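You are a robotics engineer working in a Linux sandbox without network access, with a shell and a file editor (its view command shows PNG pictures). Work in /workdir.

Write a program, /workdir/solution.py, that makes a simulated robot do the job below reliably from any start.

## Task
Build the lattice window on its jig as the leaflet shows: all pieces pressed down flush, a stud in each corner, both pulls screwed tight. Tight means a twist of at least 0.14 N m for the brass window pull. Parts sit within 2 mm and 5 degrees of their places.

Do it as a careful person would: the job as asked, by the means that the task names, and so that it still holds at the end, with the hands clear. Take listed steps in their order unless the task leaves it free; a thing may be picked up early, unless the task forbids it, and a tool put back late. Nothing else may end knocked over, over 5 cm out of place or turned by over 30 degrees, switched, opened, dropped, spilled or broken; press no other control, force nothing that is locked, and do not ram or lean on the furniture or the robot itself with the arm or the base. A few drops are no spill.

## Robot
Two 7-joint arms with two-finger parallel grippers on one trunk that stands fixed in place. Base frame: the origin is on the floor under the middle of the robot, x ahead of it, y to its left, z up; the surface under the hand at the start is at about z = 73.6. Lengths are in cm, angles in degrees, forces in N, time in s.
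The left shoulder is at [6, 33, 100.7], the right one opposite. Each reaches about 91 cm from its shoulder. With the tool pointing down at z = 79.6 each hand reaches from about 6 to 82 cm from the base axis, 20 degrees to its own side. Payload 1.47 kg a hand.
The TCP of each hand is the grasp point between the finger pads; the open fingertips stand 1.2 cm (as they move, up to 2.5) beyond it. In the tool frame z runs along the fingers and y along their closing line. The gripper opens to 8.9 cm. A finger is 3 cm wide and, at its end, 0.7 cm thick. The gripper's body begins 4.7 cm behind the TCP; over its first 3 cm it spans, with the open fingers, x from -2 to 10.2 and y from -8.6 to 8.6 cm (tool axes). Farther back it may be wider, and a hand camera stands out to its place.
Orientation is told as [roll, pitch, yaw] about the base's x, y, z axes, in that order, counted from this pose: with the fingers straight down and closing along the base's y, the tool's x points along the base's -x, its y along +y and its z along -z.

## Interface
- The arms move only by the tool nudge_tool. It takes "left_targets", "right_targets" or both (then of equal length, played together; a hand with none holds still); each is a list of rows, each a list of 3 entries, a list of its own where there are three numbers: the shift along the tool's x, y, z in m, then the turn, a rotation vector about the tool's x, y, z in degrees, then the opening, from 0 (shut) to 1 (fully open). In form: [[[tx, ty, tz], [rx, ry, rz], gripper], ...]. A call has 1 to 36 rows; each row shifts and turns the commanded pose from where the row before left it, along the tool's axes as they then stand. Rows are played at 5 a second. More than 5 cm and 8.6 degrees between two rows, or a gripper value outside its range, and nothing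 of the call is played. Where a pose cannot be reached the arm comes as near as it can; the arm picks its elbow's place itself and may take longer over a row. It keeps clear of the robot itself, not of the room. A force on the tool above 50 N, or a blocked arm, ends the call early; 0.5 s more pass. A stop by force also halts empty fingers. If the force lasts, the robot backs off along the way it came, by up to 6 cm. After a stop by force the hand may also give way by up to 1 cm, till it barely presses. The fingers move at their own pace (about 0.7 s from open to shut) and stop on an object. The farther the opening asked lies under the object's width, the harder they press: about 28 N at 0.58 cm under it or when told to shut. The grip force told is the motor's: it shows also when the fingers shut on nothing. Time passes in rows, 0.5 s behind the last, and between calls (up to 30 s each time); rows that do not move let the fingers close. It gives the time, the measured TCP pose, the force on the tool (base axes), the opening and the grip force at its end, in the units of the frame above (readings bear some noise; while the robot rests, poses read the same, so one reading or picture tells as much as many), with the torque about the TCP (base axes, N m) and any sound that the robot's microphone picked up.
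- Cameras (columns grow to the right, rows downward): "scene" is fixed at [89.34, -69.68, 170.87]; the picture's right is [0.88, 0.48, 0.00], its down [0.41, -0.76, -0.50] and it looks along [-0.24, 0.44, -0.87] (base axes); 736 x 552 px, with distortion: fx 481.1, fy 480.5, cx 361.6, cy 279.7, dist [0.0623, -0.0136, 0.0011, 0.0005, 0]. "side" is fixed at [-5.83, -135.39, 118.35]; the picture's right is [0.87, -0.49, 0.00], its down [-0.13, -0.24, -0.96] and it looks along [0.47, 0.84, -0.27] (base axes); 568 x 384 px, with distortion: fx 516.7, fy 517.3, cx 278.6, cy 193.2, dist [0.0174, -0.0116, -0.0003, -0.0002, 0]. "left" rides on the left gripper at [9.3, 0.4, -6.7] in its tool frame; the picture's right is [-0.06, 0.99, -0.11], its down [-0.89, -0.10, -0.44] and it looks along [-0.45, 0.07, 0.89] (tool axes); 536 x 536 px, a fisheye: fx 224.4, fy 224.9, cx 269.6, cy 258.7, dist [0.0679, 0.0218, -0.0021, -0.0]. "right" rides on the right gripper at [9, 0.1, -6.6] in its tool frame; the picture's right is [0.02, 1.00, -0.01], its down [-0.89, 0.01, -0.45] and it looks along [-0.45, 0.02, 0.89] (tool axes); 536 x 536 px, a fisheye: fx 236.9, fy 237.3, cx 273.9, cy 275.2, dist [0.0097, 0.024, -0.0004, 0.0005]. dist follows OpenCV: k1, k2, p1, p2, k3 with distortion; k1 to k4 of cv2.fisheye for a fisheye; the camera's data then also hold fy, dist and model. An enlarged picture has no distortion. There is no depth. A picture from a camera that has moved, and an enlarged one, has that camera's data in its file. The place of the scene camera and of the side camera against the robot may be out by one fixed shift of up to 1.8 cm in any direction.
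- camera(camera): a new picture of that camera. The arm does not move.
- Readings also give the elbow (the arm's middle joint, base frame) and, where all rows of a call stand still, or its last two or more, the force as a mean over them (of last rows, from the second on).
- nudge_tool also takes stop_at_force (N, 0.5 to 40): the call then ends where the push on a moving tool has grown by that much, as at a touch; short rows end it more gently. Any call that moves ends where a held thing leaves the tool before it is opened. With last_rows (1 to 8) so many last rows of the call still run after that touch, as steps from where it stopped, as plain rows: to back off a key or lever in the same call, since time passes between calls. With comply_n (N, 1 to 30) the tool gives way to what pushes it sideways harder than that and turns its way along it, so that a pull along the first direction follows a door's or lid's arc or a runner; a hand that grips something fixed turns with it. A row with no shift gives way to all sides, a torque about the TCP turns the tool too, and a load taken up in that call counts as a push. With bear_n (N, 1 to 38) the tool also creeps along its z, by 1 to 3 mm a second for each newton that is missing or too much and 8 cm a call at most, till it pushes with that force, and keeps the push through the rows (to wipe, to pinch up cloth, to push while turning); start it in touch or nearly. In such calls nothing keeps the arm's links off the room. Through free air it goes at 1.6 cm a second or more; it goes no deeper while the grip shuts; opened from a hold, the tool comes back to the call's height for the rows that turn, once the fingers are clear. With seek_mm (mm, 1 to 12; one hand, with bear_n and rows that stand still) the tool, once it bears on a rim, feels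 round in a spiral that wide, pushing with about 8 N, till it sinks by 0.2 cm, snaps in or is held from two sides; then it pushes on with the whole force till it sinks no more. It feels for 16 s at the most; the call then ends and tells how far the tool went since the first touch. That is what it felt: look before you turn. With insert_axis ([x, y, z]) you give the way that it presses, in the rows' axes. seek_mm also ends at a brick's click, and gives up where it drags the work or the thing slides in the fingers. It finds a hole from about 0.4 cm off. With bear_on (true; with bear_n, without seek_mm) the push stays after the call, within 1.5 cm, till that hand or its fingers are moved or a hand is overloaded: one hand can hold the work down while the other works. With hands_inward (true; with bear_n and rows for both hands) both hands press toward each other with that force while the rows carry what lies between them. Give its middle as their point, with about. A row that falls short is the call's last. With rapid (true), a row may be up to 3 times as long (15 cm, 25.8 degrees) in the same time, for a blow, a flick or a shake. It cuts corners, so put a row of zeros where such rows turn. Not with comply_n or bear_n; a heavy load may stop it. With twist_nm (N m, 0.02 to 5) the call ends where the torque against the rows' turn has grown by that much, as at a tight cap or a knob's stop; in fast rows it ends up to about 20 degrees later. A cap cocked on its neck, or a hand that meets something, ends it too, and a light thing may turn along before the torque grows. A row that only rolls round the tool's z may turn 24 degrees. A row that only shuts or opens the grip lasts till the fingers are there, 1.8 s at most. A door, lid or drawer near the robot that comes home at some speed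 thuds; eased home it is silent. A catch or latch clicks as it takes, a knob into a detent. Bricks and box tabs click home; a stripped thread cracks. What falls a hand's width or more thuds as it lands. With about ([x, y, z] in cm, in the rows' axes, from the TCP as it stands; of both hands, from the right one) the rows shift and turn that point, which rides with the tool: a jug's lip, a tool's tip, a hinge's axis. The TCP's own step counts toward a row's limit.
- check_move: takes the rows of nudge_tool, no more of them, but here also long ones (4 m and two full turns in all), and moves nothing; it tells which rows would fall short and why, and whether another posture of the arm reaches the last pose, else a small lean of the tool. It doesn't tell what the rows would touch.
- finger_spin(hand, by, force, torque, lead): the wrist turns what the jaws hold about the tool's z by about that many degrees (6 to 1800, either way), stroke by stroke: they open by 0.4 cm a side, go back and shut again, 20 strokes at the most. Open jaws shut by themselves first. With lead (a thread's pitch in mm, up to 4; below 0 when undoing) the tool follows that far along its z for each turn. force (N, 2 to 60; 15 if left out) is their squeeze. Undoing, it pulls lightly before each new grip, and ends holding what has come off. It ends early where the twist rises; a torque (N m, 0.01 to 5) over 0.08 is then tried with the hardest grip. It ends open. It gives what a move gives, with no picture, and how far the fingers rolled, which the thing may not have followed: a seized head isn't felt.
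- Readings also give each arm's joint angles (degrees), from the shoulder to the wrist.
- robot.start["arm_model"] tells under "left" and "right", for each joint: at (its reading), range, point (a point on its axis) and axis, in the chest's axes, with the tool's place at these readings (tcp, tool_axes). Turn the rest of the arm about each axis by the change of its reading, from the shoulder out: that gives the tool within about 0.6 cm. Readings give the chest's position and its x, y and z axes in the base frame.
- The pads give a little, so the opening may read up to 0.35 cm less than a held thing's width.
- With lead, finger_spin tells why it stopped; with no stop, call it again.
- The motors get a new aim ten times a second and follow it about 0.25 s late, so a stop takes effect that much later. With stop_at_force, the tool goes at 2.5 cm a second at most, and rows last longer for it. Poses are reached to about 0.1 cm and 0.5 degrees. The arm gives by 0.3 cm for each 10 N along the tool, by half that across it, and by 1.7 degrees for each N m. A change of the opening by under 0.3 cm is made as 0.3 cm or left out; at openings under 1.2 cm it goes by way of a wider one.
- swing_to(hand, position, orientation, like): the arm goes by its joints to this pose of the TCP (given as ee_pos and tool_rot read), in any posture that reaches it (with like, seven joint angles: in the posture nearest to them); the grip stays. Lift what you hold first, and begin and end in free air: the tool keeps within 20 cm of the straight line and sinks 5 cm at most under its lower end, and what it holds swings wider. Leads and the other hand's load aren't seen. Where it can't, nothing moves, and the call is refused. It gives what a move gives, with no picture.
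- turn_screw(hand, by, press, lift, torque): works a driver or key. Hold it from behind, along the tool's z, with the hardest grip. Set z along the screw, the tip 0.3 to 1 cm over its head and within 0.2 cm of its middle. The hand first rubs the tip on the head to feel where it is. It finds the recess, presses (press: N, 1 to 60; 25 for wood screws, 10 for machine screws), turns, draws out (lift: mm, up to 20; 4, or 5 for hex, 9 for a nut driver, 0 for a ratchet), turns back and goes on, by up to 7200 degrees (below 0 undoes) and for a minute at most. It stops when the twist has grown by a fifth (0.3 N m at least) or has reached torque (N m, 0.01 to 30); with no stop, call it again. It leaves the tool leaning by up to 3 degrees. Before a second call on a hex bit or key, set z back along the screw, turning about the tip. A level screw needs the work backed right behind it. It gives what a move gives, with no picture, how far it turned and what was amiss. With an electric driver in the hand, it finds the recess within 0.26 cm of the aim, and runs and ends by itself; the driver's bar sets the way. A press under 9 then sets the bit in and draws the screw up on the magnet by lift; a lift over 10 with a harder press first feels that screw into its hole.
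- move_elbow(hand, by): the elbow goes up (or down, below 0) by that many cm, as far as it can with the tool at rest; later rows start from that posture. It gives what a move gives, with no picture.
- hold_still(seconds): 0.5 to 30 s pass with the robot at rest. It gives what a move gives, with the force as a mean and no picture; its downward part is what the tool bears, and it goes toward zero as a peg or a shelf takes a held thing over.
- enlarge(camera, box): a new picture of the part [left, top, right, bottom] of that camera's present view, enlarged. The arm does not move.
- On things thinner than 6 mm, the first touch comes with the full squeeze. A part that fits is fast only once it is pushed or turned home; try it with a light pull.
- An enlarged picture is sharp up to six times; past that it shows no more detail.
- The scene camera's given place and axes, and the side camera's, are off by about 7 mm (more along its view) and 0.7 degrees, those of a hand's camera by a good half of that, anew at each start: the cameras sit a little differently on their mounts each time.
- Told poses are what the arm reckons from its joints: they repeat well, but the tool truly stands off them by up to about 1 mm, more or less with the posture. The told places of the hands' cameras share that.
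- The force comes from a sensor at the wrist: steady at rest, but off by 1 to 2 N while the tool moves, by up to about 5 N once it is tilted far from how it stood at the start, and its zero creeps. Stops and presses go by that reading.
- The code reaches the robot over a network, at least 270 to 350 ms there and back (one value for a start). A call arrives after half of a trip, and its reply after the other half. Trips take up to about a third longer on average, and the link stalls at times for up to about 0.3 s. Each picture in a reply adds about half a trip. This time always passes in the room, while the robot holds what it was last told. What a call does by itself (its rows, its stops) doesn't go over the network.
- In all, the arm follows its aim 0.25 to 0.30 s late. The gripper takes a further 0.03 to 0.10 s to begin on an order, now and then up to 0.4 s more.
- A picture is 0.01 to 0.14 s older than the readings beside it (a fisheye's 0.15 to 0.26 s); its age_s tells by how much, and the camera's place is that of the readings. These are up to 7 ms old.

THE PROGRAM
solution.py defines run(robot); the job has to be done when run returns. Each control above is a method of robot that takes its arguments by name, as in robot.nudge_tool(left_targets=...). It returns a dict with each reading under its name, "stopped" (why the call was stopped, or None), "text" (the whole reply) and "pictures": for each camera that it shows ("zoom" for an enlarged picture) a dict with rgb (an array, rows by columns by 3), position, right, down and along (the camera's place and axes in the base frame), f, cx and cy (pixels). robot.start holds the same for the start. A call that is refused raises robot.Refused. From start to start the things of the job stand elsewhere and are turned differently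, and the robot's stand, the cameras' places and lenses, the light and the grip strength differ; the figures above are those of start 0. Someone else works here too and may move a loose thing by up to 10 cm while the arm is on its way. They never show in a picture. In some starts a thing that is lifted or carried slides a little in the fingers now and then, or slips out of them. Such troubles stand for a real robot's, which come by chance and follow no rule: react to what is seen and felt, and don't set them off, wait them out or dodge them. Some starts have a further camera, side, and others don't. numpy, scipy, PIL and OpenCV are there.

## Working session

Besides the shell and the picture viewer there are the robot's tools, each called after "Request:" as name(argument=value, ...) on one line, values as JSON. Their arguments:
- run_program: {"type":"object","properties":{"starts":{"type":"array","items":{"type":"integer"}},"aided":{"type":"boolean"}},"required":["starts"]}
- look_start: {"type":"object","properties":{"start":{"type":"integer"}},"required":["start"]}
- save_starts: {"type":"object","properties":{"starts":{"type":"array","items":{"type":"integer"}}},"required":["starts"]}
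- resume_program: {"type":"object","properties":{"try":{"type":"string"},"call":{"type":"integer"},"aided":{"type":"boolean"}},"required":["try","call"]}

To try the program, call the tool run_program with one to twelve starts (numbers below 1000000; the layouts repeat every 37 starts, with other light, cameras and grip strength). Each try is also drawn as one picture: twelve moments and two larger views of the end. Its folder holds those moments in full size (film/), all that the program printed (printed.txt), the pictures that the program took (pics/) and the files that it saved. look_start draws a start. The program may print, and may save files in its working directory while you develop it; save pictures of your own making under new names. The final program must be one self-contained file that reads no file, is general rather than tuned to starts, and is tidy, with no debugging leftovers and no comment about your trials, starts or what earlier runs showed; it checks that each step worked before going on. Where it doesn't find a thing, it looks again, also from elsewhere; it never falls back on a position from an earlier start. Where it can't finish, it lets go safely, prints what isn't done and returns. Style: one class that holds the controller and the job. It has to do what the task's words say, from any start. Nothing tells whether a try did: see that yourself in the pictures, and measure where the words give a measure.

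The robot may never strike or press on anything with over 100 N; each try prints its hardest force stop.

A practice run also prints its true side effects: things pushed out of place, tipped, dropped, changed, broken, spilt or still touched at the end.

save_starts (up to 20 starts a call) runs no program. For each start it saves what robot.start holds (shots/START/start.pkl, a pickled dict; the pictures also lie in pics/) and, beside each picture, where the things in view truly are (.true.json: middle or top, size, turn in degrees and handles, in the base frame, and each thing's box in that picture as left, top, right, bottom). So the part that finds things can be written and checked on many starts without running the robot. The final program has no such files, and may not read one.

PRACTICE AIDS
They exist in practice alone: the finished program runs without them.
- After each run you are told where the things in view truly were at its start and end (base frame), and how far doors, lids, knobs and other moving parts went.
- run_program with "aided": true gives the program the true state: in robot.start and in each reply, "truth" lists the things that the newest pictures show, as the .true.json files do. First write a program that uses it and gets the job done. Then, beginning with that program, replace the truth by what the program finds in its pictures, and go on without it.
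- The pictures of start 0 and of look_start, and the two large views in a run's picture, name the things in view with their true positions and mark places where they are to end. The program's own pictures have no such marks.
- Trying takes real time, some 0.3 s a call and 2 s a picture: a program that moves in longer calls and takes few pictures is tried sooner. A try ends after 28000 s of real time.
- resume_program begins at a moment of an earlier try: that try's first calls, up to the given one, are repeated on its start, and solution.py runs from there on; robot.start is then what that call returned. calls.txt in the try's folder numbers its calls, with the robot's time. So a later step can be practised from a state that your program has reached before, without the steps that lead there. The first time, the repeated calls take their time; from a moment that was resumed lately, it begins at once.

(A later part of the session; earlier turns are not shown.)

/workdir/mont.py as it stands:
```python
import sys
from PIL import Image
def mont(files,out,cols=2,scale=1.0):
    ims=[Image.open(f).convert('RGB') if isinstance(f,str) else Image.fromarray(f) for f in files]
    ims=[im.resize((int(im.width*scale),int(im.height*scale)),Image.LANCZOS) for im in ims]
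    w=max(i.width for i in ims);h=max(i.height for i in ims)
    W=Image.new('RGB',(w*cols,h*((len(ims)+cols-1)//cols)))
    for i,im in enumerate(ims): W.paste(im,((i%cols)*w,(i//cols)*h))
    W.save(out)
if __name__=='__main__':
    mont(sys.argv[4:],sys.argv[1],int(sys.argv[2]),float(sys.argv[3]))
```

```bash
cd /workdir && ls && wc -l src/*.py && cat dev.py
```

```text
__pycache__
build.sh
cal0.pkl
cam.py
ck.pkl
ck_s13.pkl
dev.py
devhooks.py
e.py
ed.py
explib.py
final.py
jigpos.py
m1.png
meas.py
meas2.py
mkck.py
mont.py
pics
pr.sh
runs
shots
sm.sh
sol_026_dev.py
sol_040_dev.py
sol_044_dev.py
sol_047_dev.py
sol_050_dev.py
sol_053_dev.py
sol_055_dev.py
sol_057_dev.py
solution.py
src
start0
t1.py
t10.py
t11.py
t12.py
t13.py
t14.py
t15.py
t16.py
t17.py
t18.py
t19.py
t2.py
t20.py
t21.py
t3.py
t4.py
t5.py
t6.py
t7.py
t8.py
t9.py
w.sh
x_clear.py
x_drag.py
x_elbow.py
x_go.py
x_ins.py
x_main.py
x_roll.py
x_small.py
x_spin.py
x_survey.py
x_tw.py
   103 src/a_geometry.py
   113 src/b_models.py
   183 src/c_vision.py
   399 src/d_finding.py
    87 src/e_room.py
   407 src/f_control.py
   411 src/g_pieces.py
   240 src/h_small.py
   142 src/i_job.py
  2085 total
import glob, json, os
from PIL import Image
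open('/tmp/all_src.py','w').write(''.join(open(f).read() for f in sorted(glob.glob('/workdir/src/*.py')))); exec(compile(open('/tmp/all_src.py').read(),'/tmp/all_src.py','exec'))
from mont import mont
np.set_printoptions(precision=2,suppress=True,linewidth=160)
def loadpic(path):
    p=json.load(open(path.replace('.png','.json'))); p['rgb']=np.array(Image.open(path).convert('RGB')); return p
def draw(view,items,scale=1,img=None):
    im=np.ascontiguousarray(view.rgb.astype(np.uint8)) if img is None else img
    im=cv2.resize(im,None,fx=scale,fy=scale,interpolation=cv2.INTER_CUBIC)
    for solids,pose in items:
        for s in solids:
            px=(project(view,rim(view,apply(pose,s),0.5)[0])+0.5)*scale-0.5
            cv2.polylines(im,[np.round(px*8).astype(np.int32)],True,(0,255,255),1,cv2.LINE_AA,3)
    return im
import pickle
def runviews(run,idx=None):
    V=pickle.load(open(run+'/views.pkl','rb'))
    fa=[f for f in sorted(glob.glob(run+'/pics/*.png'),key=lambda f:int(os.path.basename(f).split('_')[0])) if not os.path.basename(f).startswith('000')]
    fs=[]
    for d in V[::-1]:
        while True:
            f=fa.pop(); j=json.load(open(f.replace('.png','.json')))
            if abs(j['cx']-d['cx'])<1e-6 and abs(j['f']-d['f'])<1e-6: break
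        fs.insert(0,f)
    out=[]
    for i in (range(len(V)) if idx is None else idx):
        d=V[i]; v=make_view(loadpic(fs[i])); assert abs(v.lens['cx']-d['cx'])<1e-6
        v.pose=d['pose']; v.tool=d['tool']; v.clear=np.unpackbits(d['clear'])[:v.clear.size].reshape(v.clear.shape)>0; v.meta=d; v.file=fs[i]; v.index=i; out.append(v)
    return out
def log(*a): print(*[round(x,2) if isinstance(x,float) else x for x in a])
def truth(start):
    seen={}
    for f in glob.glob(f'/workdir/shots/{start}/pics/*.true.json'):
        for th in json.load(open(f))['things']: seen[(th['name'],tuple(th['centre']))]=th
    return list(seen.values())
SH={s.name:s for s in [RACK]+[s for s,_ in STEPS]}
def things(v): return [Record(shape=SH[n],pose=p,place=(inverse(v.meta['jig'])@p if q else None)) for n,p,q in v.meta['things']]
def at(run,*clocks):
    run=sorted(glob.glob('/workdir/runs/'+run.rstrip('/')+'*'))[0]
    V=pickle.load(open(run+'/views.pkl','rb')); c=np.array([d['clock'] for d in V])
    return runviews(run,[int(np.abs(c-t).argmin()) for t in clocks])
def idx(run,*ii): return runviews(sorted(glob.glob('/workdir/runs/'+run.rstrip('/')+'*'))[0],ii)
def show(ims,cols=None,size=None):
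    if size: ims=[cv2.resize(i,(size,size),interpolation=cv2.INTER_AREA) for i in ims]
    cols=cols or len(ims); ims=list(ims)+[np.zeros_like(ims[0])]*(-len(ims)%cols)
    Image.fromarray(np.vstack([np.hstack(ims[i:i+cols]) for i in range(0,len(ims),cols)]).astype(np.uint8)).save('/workdir/m1.png')
def crop(v,point,cm,items=(),size=260,img=None):
    c=project(v,point); h=cm*v.lens['f']/norm(point-v.pose[:3,3]); k=size/2/h
    M=np.array([[k,0,size/2-k*c[0]],[0,k,size/2-k*c[1]]])
    im=cv2.warpAffine(np.clip(v.rgb if img is None else img,0,255).astype(np.uint8),M,(size,size),flags=cv2.INTER_CUBIC)
    for solids,pose in items:
        for s in solids:
            px=project(v,rim(v,apply(pose,s),0.5)[0])*k+M[:,2]
            cv2.polylines(im,[np.round(px*8).astype(np.int32)],True,(0,255,255),1,cv2.LINE_AA,3)
    return im
def offline(start,ck=None,view=None):
    """a builder with no robot, from a checkpoint or from a logged view"""
    st=pickle.load(open(f'/workdir/shots/{start}/start.pkl','rb'))
    R=Record(start=st,camera=lambda camera:st)
    b=WindowBuilder(R)
    if ck:
        d=pickle.load(open(ck,'rb')); T=[(n,p,q) for n,p,q,r in d.pop('things')]; b.__dict__.update(d)
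    else:
        m=view.meta; b.jig,b.table,b.leaflet=m['jig'],m['table'],m['leaflet']; T=[(n,p,inverse(b.jig)@p if q else None) for n,p,q in m['things']]
    P=dict((s.name,p) for s,p in STEPS)
    b.things=[Record(shape=SH[n],pose=p,place=None if q is None else min(P[n],key=lambda x:norm((x-q)[:3,3]))) for n,p,q in T]
    return b
```

```bash
cd /workdir && cat src/d_finding.py
```

```text
# ---------------------------------------------------------------- finding things

def plan_grid(xs, ys, z, cell):
    """Points of a level plane; rows run along x and columns along y."""
    x, y = np.meshgrid(np.arange(*xs, cell), np.arange(*ys, cell), indexing="ij")
    return np.stack([x, y, np.full_like(x, z)], -1)


def find_jig(view, height):
    """Searches a view from above for the pattern of white guides on their dark board."""
    cell, half = 0.3, 70
    x, y = view.pose[:2, 3]
    guesses = []
    for z in height + np.array([-1.5, 0, 1.5]):
        grid = plan_grid((x - 42, x + 42), (y - 48, y + 48), z + 0.6, cell)
        plan = sample(view.channels["white"], project(view, grid))
        plan = cv2.morphologyEx(plan, cv2.MORPH_TOPHAT, np.ones((11, 11)))
        plan = cv2.GaussianBlur(plan, (0, 0), 1)
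        for yaw in range(-90, 90, 2):
            pattern = np.zeros((2 * half + 1,) * 2, np.float32)
            for solid in GUIDES.solids:
                corners = apply(turn(yaw * Z), solid)[:, 1::-1] / cell + half
                cv2.fillConvexPoly(pattern, cv2.convexHull(np.round(corners).astype(np.int32)), 1)
            scores = cv2.matchTemplate(plan, pattern, cv2.TM_CCOEFF)
            _, score, _, (column, row) = cv2.minMaxLoc(scores)
            guesses.append((score, *grid[row + half, column + half, :2], z, yaw))
    _, x, y, z, yaw = max(guesses)
    return fit_outlines([(view, GUIDES, None)], shift(x, y, z) @ turn(yaw * Z),
                        [1, 1, 2, 0.5, 0.5, 3], (0.8, 0.5, 0.3, 0.2))


def calibrate(views, jig, height_spread):
    """Finds the jig's pose and how a hand camera truly sits, from views of the guides."""
    values = np.zeros(11)

    def placed(values):
        return nudged(jig, [*values[6:9], 0, 0, values[9]])

    def residuals(values):
        return values[10] + np.concatenate(
            [misses(match, placed(values), nudged(match.view.told, values)) for match in matches])

    for reach in (1.0, 0.7, 0.4, 0.25, 0.15):
        for view in views:
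            view.pose = nudged(view.told, values)
        matches = [match_outline(view, GUIDES, placed(values), reach) for view in views]
        values = solve(residuals, values, [0.4] * 3 + [0.5] * 3 + [2, 2, height_spread, 3, 0.3])
    share = (np.abs(residuals(values)) < 1.5).sum() / max(sum(m.sought for m in matches), 1)
    return placed(values), nudged(np.eye(4), values), share


def agreement(views, images, grid):
    """The mean of per-view images at the points of a grid, and how many views see each point."""
    total, count = np.zeros(grid.shape[:-1], np.float32), np.zeros(grid.shape[:-1], np.float32)
    for view, image in zip(views, images):
        pixels = project(view, grid)
        seen = sample(view.clear, pixels) > 0.99
        total += seen * sample(image, pixels)
        count += seen
    return total / np.maximum(count, 1), count


def sweep(plan, yaws):
    """Yields a plan turned so that each yaw runs along its rows, with the way back."""
    side = int(np.hypot(*plan.shape)) + 2
    for yaw in yaws:
        cos, sin = np.cos(np.radians(yaw)), np.sin(np.radians(yaw))
        back = np.array([[sin, cos, 0], [cos, -sin, 0]])
        back[:, 2] = np.array(plan.shape[::-1]) / 2 - back[:, :2] @ [side / 2, side / 2]
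        flags = cv2.INTER_LINEAR | cv2.WARP_INVERSE_MAP
        yield yaw, cv2.warpAffine(plan, back, (side, side), flags=flags), back


def find_leaflet(views, jig):
    """The middle of the leaflet's lower edge, x pointing behind it; a long dark-to-white step."""
    cell, (x, y, z) = 0.3, jig[:3, 3]
    grid = plan_grid((x + 8, x + 38), (y - 55, y + 55), z - 0.8, cell)
    images = [np.log(np.maximum(view.channels["white"] * ~view.masks["warm"], 90)) for view in views]
    plan = sum(sign * agreement(views, images, grid + 0.5 * sign * X)[0] for sign in (1, -1))
    local = np.abs(apply(inverse(jig), grid))
    plan *= (np.abs(plan) < 1.2) & ((local[..., 0] > 13.5) | (local[..., 1] > 17))
    guesses = []
    for yaw, turned_plan, back in sweep(np.clip(plan, -0.4, 0.4), np.arange(60, 120, 0.75)):
        _, score, _, at = cv2.minMaxLoc(cv2.blur(turned_plan, (int(42 / cell), 2)))
        guesses.append((score, yaw, *(back @ [*at, 1])[::-1] * cell + grid[0, 0, :2]))
    score, yaw, x, y = max(guesses)
    log("leaflet", score, x, y, yaw - 90)
    return shift(x, y, z - BOARD) @ turn((yaw - 90) * Z) if score > 0.12 else None


def covered(view, things, material="warm"):
    """The part of a view that known things of a material fill."""
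    mask = np.zeros(view.clear.shape, bool)
    for thing in things:
        if thing.shape.material == material:
            mask |= silhouette(view, thing.shape.solids, thing.pose)
    return mask


def fill_of(views, shape, pose):
    """The share of a shape's silhouette that shows wood."""
    masks = [silhouette(view, shape.solids, pose) & view.clear for view in views]
    wood = sum((mask & view.masks["warm"]).sum() for view, mask in zip(views, masks))
    return wood / max(sum(mask.sum() for mask in masks), 50)


def end_error(view, shape, pose, others):
    """Along how many cm of a piece's line a view shows wood beyond its ends, or none between them."""
    along = np.arange(-shape.length / 2 - 4.5, shape.length / 2 + 4.5, 0.1)
    pixels = project(view, apply(pose, np.outer(along, X) + HEIGHT / 2 * Z))
    wrong = view.masks["warm"] != silhouette(view, shape.solids, pose)
    return 0.1 * sample(wrong & view.clear & ~grown(covered(view, others), 3), pixels).sum()


def rolled(shape, pose, quarters):
    """A piece's pose after it is rolled by quarter turns on the plane that it lies on."""
    height = shape.width if quarters % 2 else shape.height
    return pose @ shift(0, 0, height / 2) @ turn(90 * quarters * X) @ shift(0, 0, -shape.height / 2)


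def quarters_of(pose):
    """By how many quarter turns a piece lies rolled."""
    return int(round(heading([pose[2, 2], pose[2, 1]]) / 90)) % 4


def fit_wooden(views, shape, pose, others, level=True, reaches=(0.8, 0.4, 0.2)):
    """Fits a wooden thing near a pose; gives the pose and a score from 0 to 1."""
    line = apply(pose, np.outer(np.linspace(-0.5, 0.5, 9) * shape.length, X))
    views = [view for view in views if sample(view.clear, project(view, line)).mean() > 0.2]
    views = sorted(views, key=lambda view: norm((view.pose - pose)[:2, 3]))[:4]
    if not views:
        return pose, 0.0
    sights = [(view, shape, grown(covered(view, others), 1)) for view in views]
    spread = [1, 1, 0.05, 0.2, 0.1, 4] if level else [1, 1, 1, 12, 5, 5]
    pose, share = fit_outlines(sights, pose, spread, reaches)
    return pose, share * fill_of(views, shape, pose)


def wood_guesses(views, shapes, known, xs, ys, floor):
    """Places where rectangles of the shapes match the wood seen just above a floor, best first."""
    cell = 0.2
    grid = plan_grid(xs, ys, floor + HEIGHT / 2, cell)
    plan = agreement(views, [view.masks["warm"] for view in views], grid)[0] ** 3
    plan *= 1 - 0.65 * agreement(views, [covered(view, known) for view in views], grid)[0] ** 3
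    guesses = []
    for yaw, turned_plan, back in sweep(plan, np.arange(0, 180, 1.5)):
        for shape in shapes:
            length, width = int(shape.length / cell) | 1, int(shape.width / cell + 0.5) | 1
            inner, wider, longer = (cv2.boxFilter(turned_plan, -1, size, normalize=False) for size in
                                    ((length, width), (length, width + 8), (length + 14, width)))
            score = (inner / (length * width) - 0.8 * (wider - inner) / (8 * length)
                     - 0.5 * (longer - inner) / (14 * width))
            while True:
                _, best, _, (u, v) = cv2.minMaxLoc(score)
                if best < 0.3:
                    break
                score[max(v - 8, 0):v + 9, max(u - 60, 0):u + 61] = 0
                x, y = (back @ [u, v, 1])[::-1] * cell + grid[0, 0, :2]
                guesses.append((best, shape, shift(x, y, floor) @ turn(yaw * Z)))
    return [guess[1:] for guess in sorted(guesses, key=lambda guess: -guess[0])]


def coincide(shape, pose, thing):
    """Whether a wooden shape at a pose would largely lie inside a known thing."""
    if thing.shape.turned:
        return False
    line = np.outer(np.linspace(-0.5, 0.5, 15) * shape.length, X) + shape.height / 2 * Z
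    local = np.abs(apply(inverse(thing.pose) @ pose, line) - thing.shape.height / 2 * Z)
    return (local < [thing.shape.length / 2, thing.shape.width / 2 + 0.5, 1.4]).all(1).mean() > 0.35


def unmoved(thing, earlier):
    """Whether a piece lies upright just where it lay before."""
    ends = np.outer([-0.5, 0.5], thing.shape.length * X)
    local = np.abs(apply(inverse(earlier.pose) @ thing.pose, ends))
    return (np.abs(local - ends[1]) < [0.5, 0.25, 0.3]).all() and not quarters_of(earlier.pose)


def find_wooden(views, wanted, known, xs, ys, floor, level, enough):
    """Finds as many of the wanted wooden shapes as the views show, level or lying anyhow."""
    wanted, found, tried = list(wanted), [], []
    shapes = list({shape.name: shape for shape in wanted}.values())
    for shape, guess in wood_guesses(views, shapes, known, xs, ys, floor) if wanted else []:
        spare = [index for index, other in enumerate(wanted) if other is shape]
        rivals = known + found + [thing for thing in tried if thing.shape is shape]
        if not spare or len(tried) > 5 or any(coincide(shape, guess, thing) for thing in rivals):
            continue
        reaches = (0.8, 0.4, 0.2) if level else (1.2, 0.9, 0.6, 0.4, 0.2)
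        fits = [fit_wooden(views, shape, rolled(shape, guess, quarters), known + found, level, reaches)
                for quarters in ([0] if level or shape is RACK else np.arange(0, 4, 0.5))]
        pose, score = max(fits, key=lambda fit: fit[1] - 0.03 * bool(quarters_of(fit[0])))
        log("  wood", shape.name, pose[:3, 3], heading(pose[:3, 0]), np.array([f[1] for f in fits])) if score < 0.7 or not level else None
        taken = any(coincide(shape, pose, thing) for thing in known + found)
        if score > enough and not taken:
            found.append(Record(shape=shape, pose=pose, place=None))
            del wanted[spare[0]]
        else:
            tried.append(Record(shape=shape, pose=guess))
    return found


def yellowness(view, things):
    """How much yellower each pixel on a wooden thing's top is than that wood; NaN elsewhere."""
    image = np.full(view.clear.shape, np.nan)
    for shape, pose in [(thing.shape, thing.pose) for thing in things if not thing.shape.turned]:
        face = box((-0.5, 0.5), (-0.5, 0.5), (1,)) * [shape.length - 0.3, shape.width - 0.3, shape.height]
        top = silhouette(view, [face], pose) & view.clear & view.masks["warm"]
        if top.sum() > 50 and not quarters_of(pose):
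            yellow = view.tint[top] @ [1, -3]
            image[top] = np.fmin(image[top], yellow - np.median(yellow))
    return image


def screens(thing, view, point):
    """Whether a loose wooden thing stands before a point rather than behind it."""
    half = np.array([thing.shape.length, thing.shape.width, thing.shape.height]) / 2
    point, camera = apply(inverse(thing.pose), [point, view.pose[:3, 3]]) - half * Z
    return thing.place is None and ((np.abs(point) > half) & (camera * np.sign(point) < half)).any()


def evidence_at(view, shape, others, head):
    """The evidence for a stud or pull near a point; zero where wood may hide it."""
    image = evidence(view, shape, others)
    nearer = [other for other in others if not other.shape.turned and screens(other, view, head)]
    return np.where(covered(view, nearer), np.maximum(image, 0), image)


def evidence(view, shape, others):
    """For each pixel, from -1 to 1, how much it looks like a stud or a pull; zero where hidden."""
    if shape is STUD:
        shade = -view.channels["dark"] + 1.5 * np.maximum(view.channels["warm"] - 14, 0)
        image = np.clip((0.36 * view.level - shade) / (0.16 * view.level), -1, 1)
        regions, _ = ndimage.label(image < 0.3)
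        glints = (np.bincount(regions.ravel()) < (0.11 * view.lens["f"]) ** 2)[regions]
        image[glints & (regions > 0) & (view.channels["warm"] < 30)] = 0.3
        greenness = -cv2.GaussianBlur(view.tint[..., 1], (0, 0), view.lens["f"] / 400)
        image = np.minimum(image, np.maximum((0.1 - greenness) / 0.06, -1))
        dark = cv2.GaussianBlur(np.where(view.clear, image, 1), (0, 0), view.lens["f"] / 150) > -0.3
        image = np.where(broad(dark, 0.1 * view.lens["f"]), np.minimum(image, 0.21), image)
    else:
        image = np.where(view.masks["warm"], 1.0, -1.0)
        image[view.masks["dark"] & (view.channels["warm"] < 18)] = -0.2
    explained = grown(covered(view, others, shape.material), int(1 + view.lens["f"] / 250))
    image = np.where(explained, np.minimum(image, 0.1), image)
    if shape is PULL:
        yellow = yellowness(view, others)
        pulls = [other for other in others if other.shape is PULL]
        bare = ~np.isnan(yellow) & ~grown(covered(view, pulls), 2)
        image[bare] = np.clip((yellow[bare] - 0.18) / 0.12, -1, 1)
    return (image * view.clear).astype(np.float32)


def still_there(views, thing, others):
    """Whether views show a thing where it belongs; true also where they don't show that spot."""
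    shape, alike = thing.shape, []
    for view in sorted(views, key=lambda view: norm((view.pose - thing.pose)[:2, 3]))[:2]:
        looks = evidence(view, shape, others) > 0 if shape.turned else view.masks["warm"]
        solids = shape.solids[-1:] if shape.turned else shape.solids
        alike.extend(looks[silhouette(view, solids, thing.pose) & view.clear])
    log("  THERE?", shape.name, len(alike), np.mean(alike)) if len(alike) and np.mean(alike) < (0.5 if shape.turned else 0.85) else None
    return len(alike) < 100 or np.mean(alike) > (0.25 if shape.turned else 0.6)


def head_of(thing):
    return apply(thing.pose, thing.shape.head * Z)


def axis_pose(shape, head, axis):
    """The pose of a stud or pull with its head at a point and its axis along a direction."""
    return (shift(*head) @ turn(heading(axis) * Z) @ turn(angle_between(Z, axis) * Y)
            @ shift(0, 0, -shape.head))


def pixel_size(view, point):
    """How many cm a pixel of an enlarged view covers at a point."""
    local = apply(inverse(view.pose), point)
    return norm(local) * max(local[2] / norm(local), 0.3) ** 1.5 / view.lens["f"]


def support(views, images, shape, pose):
    """The evidence inside a small shape's silhouette, as square cm a view."""
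    vertices = corners_of(shape, pose)
    cuts = np.cumsum([len(solid) for solid in shape.solids])[:-1]
    total = 0.0
    for view, image in zip(views, images):
        pixels = project(view, vertices)
        left, top = np.clip(pixels.min(0), 0, None).astype(int)
        right, bottom = np.clip(pixels.max(0) + 2, 0, None).astype(int)
        patch = image[top:bottom, left:right]
        if patch.size:
            mask = np.zeros(patch.shape, np.uint8)
            for part in np.split(((pixels - [left, top]) * 8).astype(np.int32), cuts):
                cv2.fillConvexPoly(mask, cv2.convexHull(part), 1, shift=3)
            total += (patch * mask).sum() * view.pixel ** 2
    return total / len(views)


def contrast(views, images, shape, pose):
    """From 0 to 1, how much more a silhouette looks like its shape than the band around it does.

    Each view counts by how much of the silhouette it shows.
    """
    total = weight = 0.0
    for view, image in zip(views, images):
        inside = silhouette(view, shape.solids, pose)
        band = grown(inside, int(np.clip(0.6 / view.pixel, 3, 30))) & ~inside
        if inside.sum() * view.pixel ** 2 > 0.8:
            shown = (image[inside] != 0).mean()
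            total += shown * ((image[inside] > -0.5).mean() - (image[band] > 0.2).mean())
            weight += shown
    return float(total / max(weight, 0.58 * len(views)))


def fit_turned(views, shape, head, others, table):
    """Finds how a stud or pull lies whose head is near a point; gives its pose and a score."""
    images = [evidence_at(view, shape, others, head) for view in views]
    for view in views:
        view.pixel = pixel_size(view, head)
    vertices = np.vstack(shape.solids)

    def worth(head, axis):
        pose = axis_pose(shape, head, axis)
        sunk = max(0, table - 0.15 - apply(pose, vertices)[:, 2].min())
        return support(views, images, shape, pose) - 2 * sunk, head, axis

    def climb(best, sizes, leaning=True):
        for size in sizes:
            sideways = turn(turn_between(Z, best[2]))[:3, :2].T if leaning else ()
            for move, lean in [(way, 0) for way in (X, Y, Z)] + [(0, way) for way in sideways]:
                for sign in (size, -size):
                    axis = best[2] + sign * lean
                    trial = worth(best[1] + sign * move, axis / norm(axis))
                    if trial[0] > best[0]:
                        best = trial
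                        break
        return best

    axes = [Z, -Z] + [(turn(yaw * Z) @ turn(tilt * Y))[:3, 2]
                      for tilt in (40, 85, 135) for yaw in range(0, 360, 45)]
    fine, value = (0.2, 0.15, 0.1, 0.1, 0.06, 0.04, 0.03, 0.02), operator.itemgetter(0)
    head = climb(worth(head, Z), (0.6, 0.4, 0.3))[1]
    trials = sorted((climb(worth(head, axis), (0.4, 0.3, 0.2)) for axis in axes), key=value)
    leaning = max((climb(trial, fine) for trial in trials[-4:]), key=value)
    standing = max((climb(worth(leaning[1], axis), fine, False) for axis in (Z, -Z)), key=value)
    pose = axis_pose(shape, *(standing if standing[0] > 0.965 * leaning[0] else leaning)[1:])
    return pose, contrast(views, images, shape, pose)


def track_turned(view, image, shape, pose):
    """Shifts a stud or pull sideways onto its evidence; gives the pose and a score."""
    view.pixel = pixel_size(view, pose[:3, 3])
    for size, way in itertools.product((0.2, 0.2, 0.1, 0.05, 0.025, 0.012), (X, Y)):
        pose = max((shift(*sign * size * way) @ pose for sign in (0, 1, -1)),
                   key=lambda trial: support([view], [image], shape, trial))
    return pose, contrast([view], [image], shape, pose)


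def fit_held_turned(view, shape, hold):
    """How the hand truly holds a stud or pull, if it has plainly slid across the line of sight."""
    guess = view.tool @ inverse(hold)
    pose, share = fit_outlines([(view, shape, None)], guess, [0.3, 0.03, 0.1, 0.5, 6, 0],
                               (0.6, 0.4, 0.25, 0.12))
    sight = (guess - view.pose)[:3, 3]
    slid = norm(np.cross((pose - guess)[:3, 3], sight)) / norm(sight)
    log("  in hand", (inverse(guess) @ pose)[:3, 3], turn_of(inverse(guess) @ pose), share, "SLID" if share > 0.7 and slid > 0.25 else "")
    return inverse(pose) @ view.tool if share > 0.7 and slid > 0.25 else hold


def find_hole(view, mouth, hidden):
    """How far aside a view shows the mouth of a hole that is expected at a point.

    Its height is left a little free, lest a grazing view mistake that for a shift.
    """
    pose, share = max((fit_outlines([(view, disc, hidden)], shift(*mouth), [0.25, 0.25, 0.12, 0, 0, 0],
                                    (0.6, 0.4, 0.2, 0.1)) for disc in MOUTHS), key=lambda fit: fit[1])
    log("  hole", pose[:3, 3] - mouth, share, "view", view.index)
    return (pose[:3, 3] - mouth) * [1, 1, 0] * (share > 0.6)


def turned_guesses(views, shape, known, xs, ys, table):
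    """Points that look like the head of a stud or pull from several views, best first."""
    cell = 0.2
    images = [evidence(view, shape, known) for view in views]
    size, guesses = shape.width / cell, []
    for height in np.arange(0.8, 5.7, 0.6):
        grid = plan_grid(xs, ys, table + height, cell)
        plan, count = agreement(views, images, grid)
        plan = ((plan + 1) / 2) ** 2
        score = cv2.GaussianBlur(plan, (0, 0), 0.25 * size) - cv2.GaussianBlur(plan, (0, 0), 0.8 * size)
        score *= np.interp(count, [0, 1, 2], [0, 0.5, 1])
        peaks = (score == ndimage.maximum_filter(score, 11)) & (score > 0.13)
        guesses += zip(score[peaks], grid[peaks])
    heads = []
    for score, head in sorted(guesses, key=lambda guess: -guess[0]):
        if all(norm((head - other) * [1, 1, 0.5]) > 0.9 * shape.width for _, other in heads):
            heads.append((score, head))
    return heads[:25]
```

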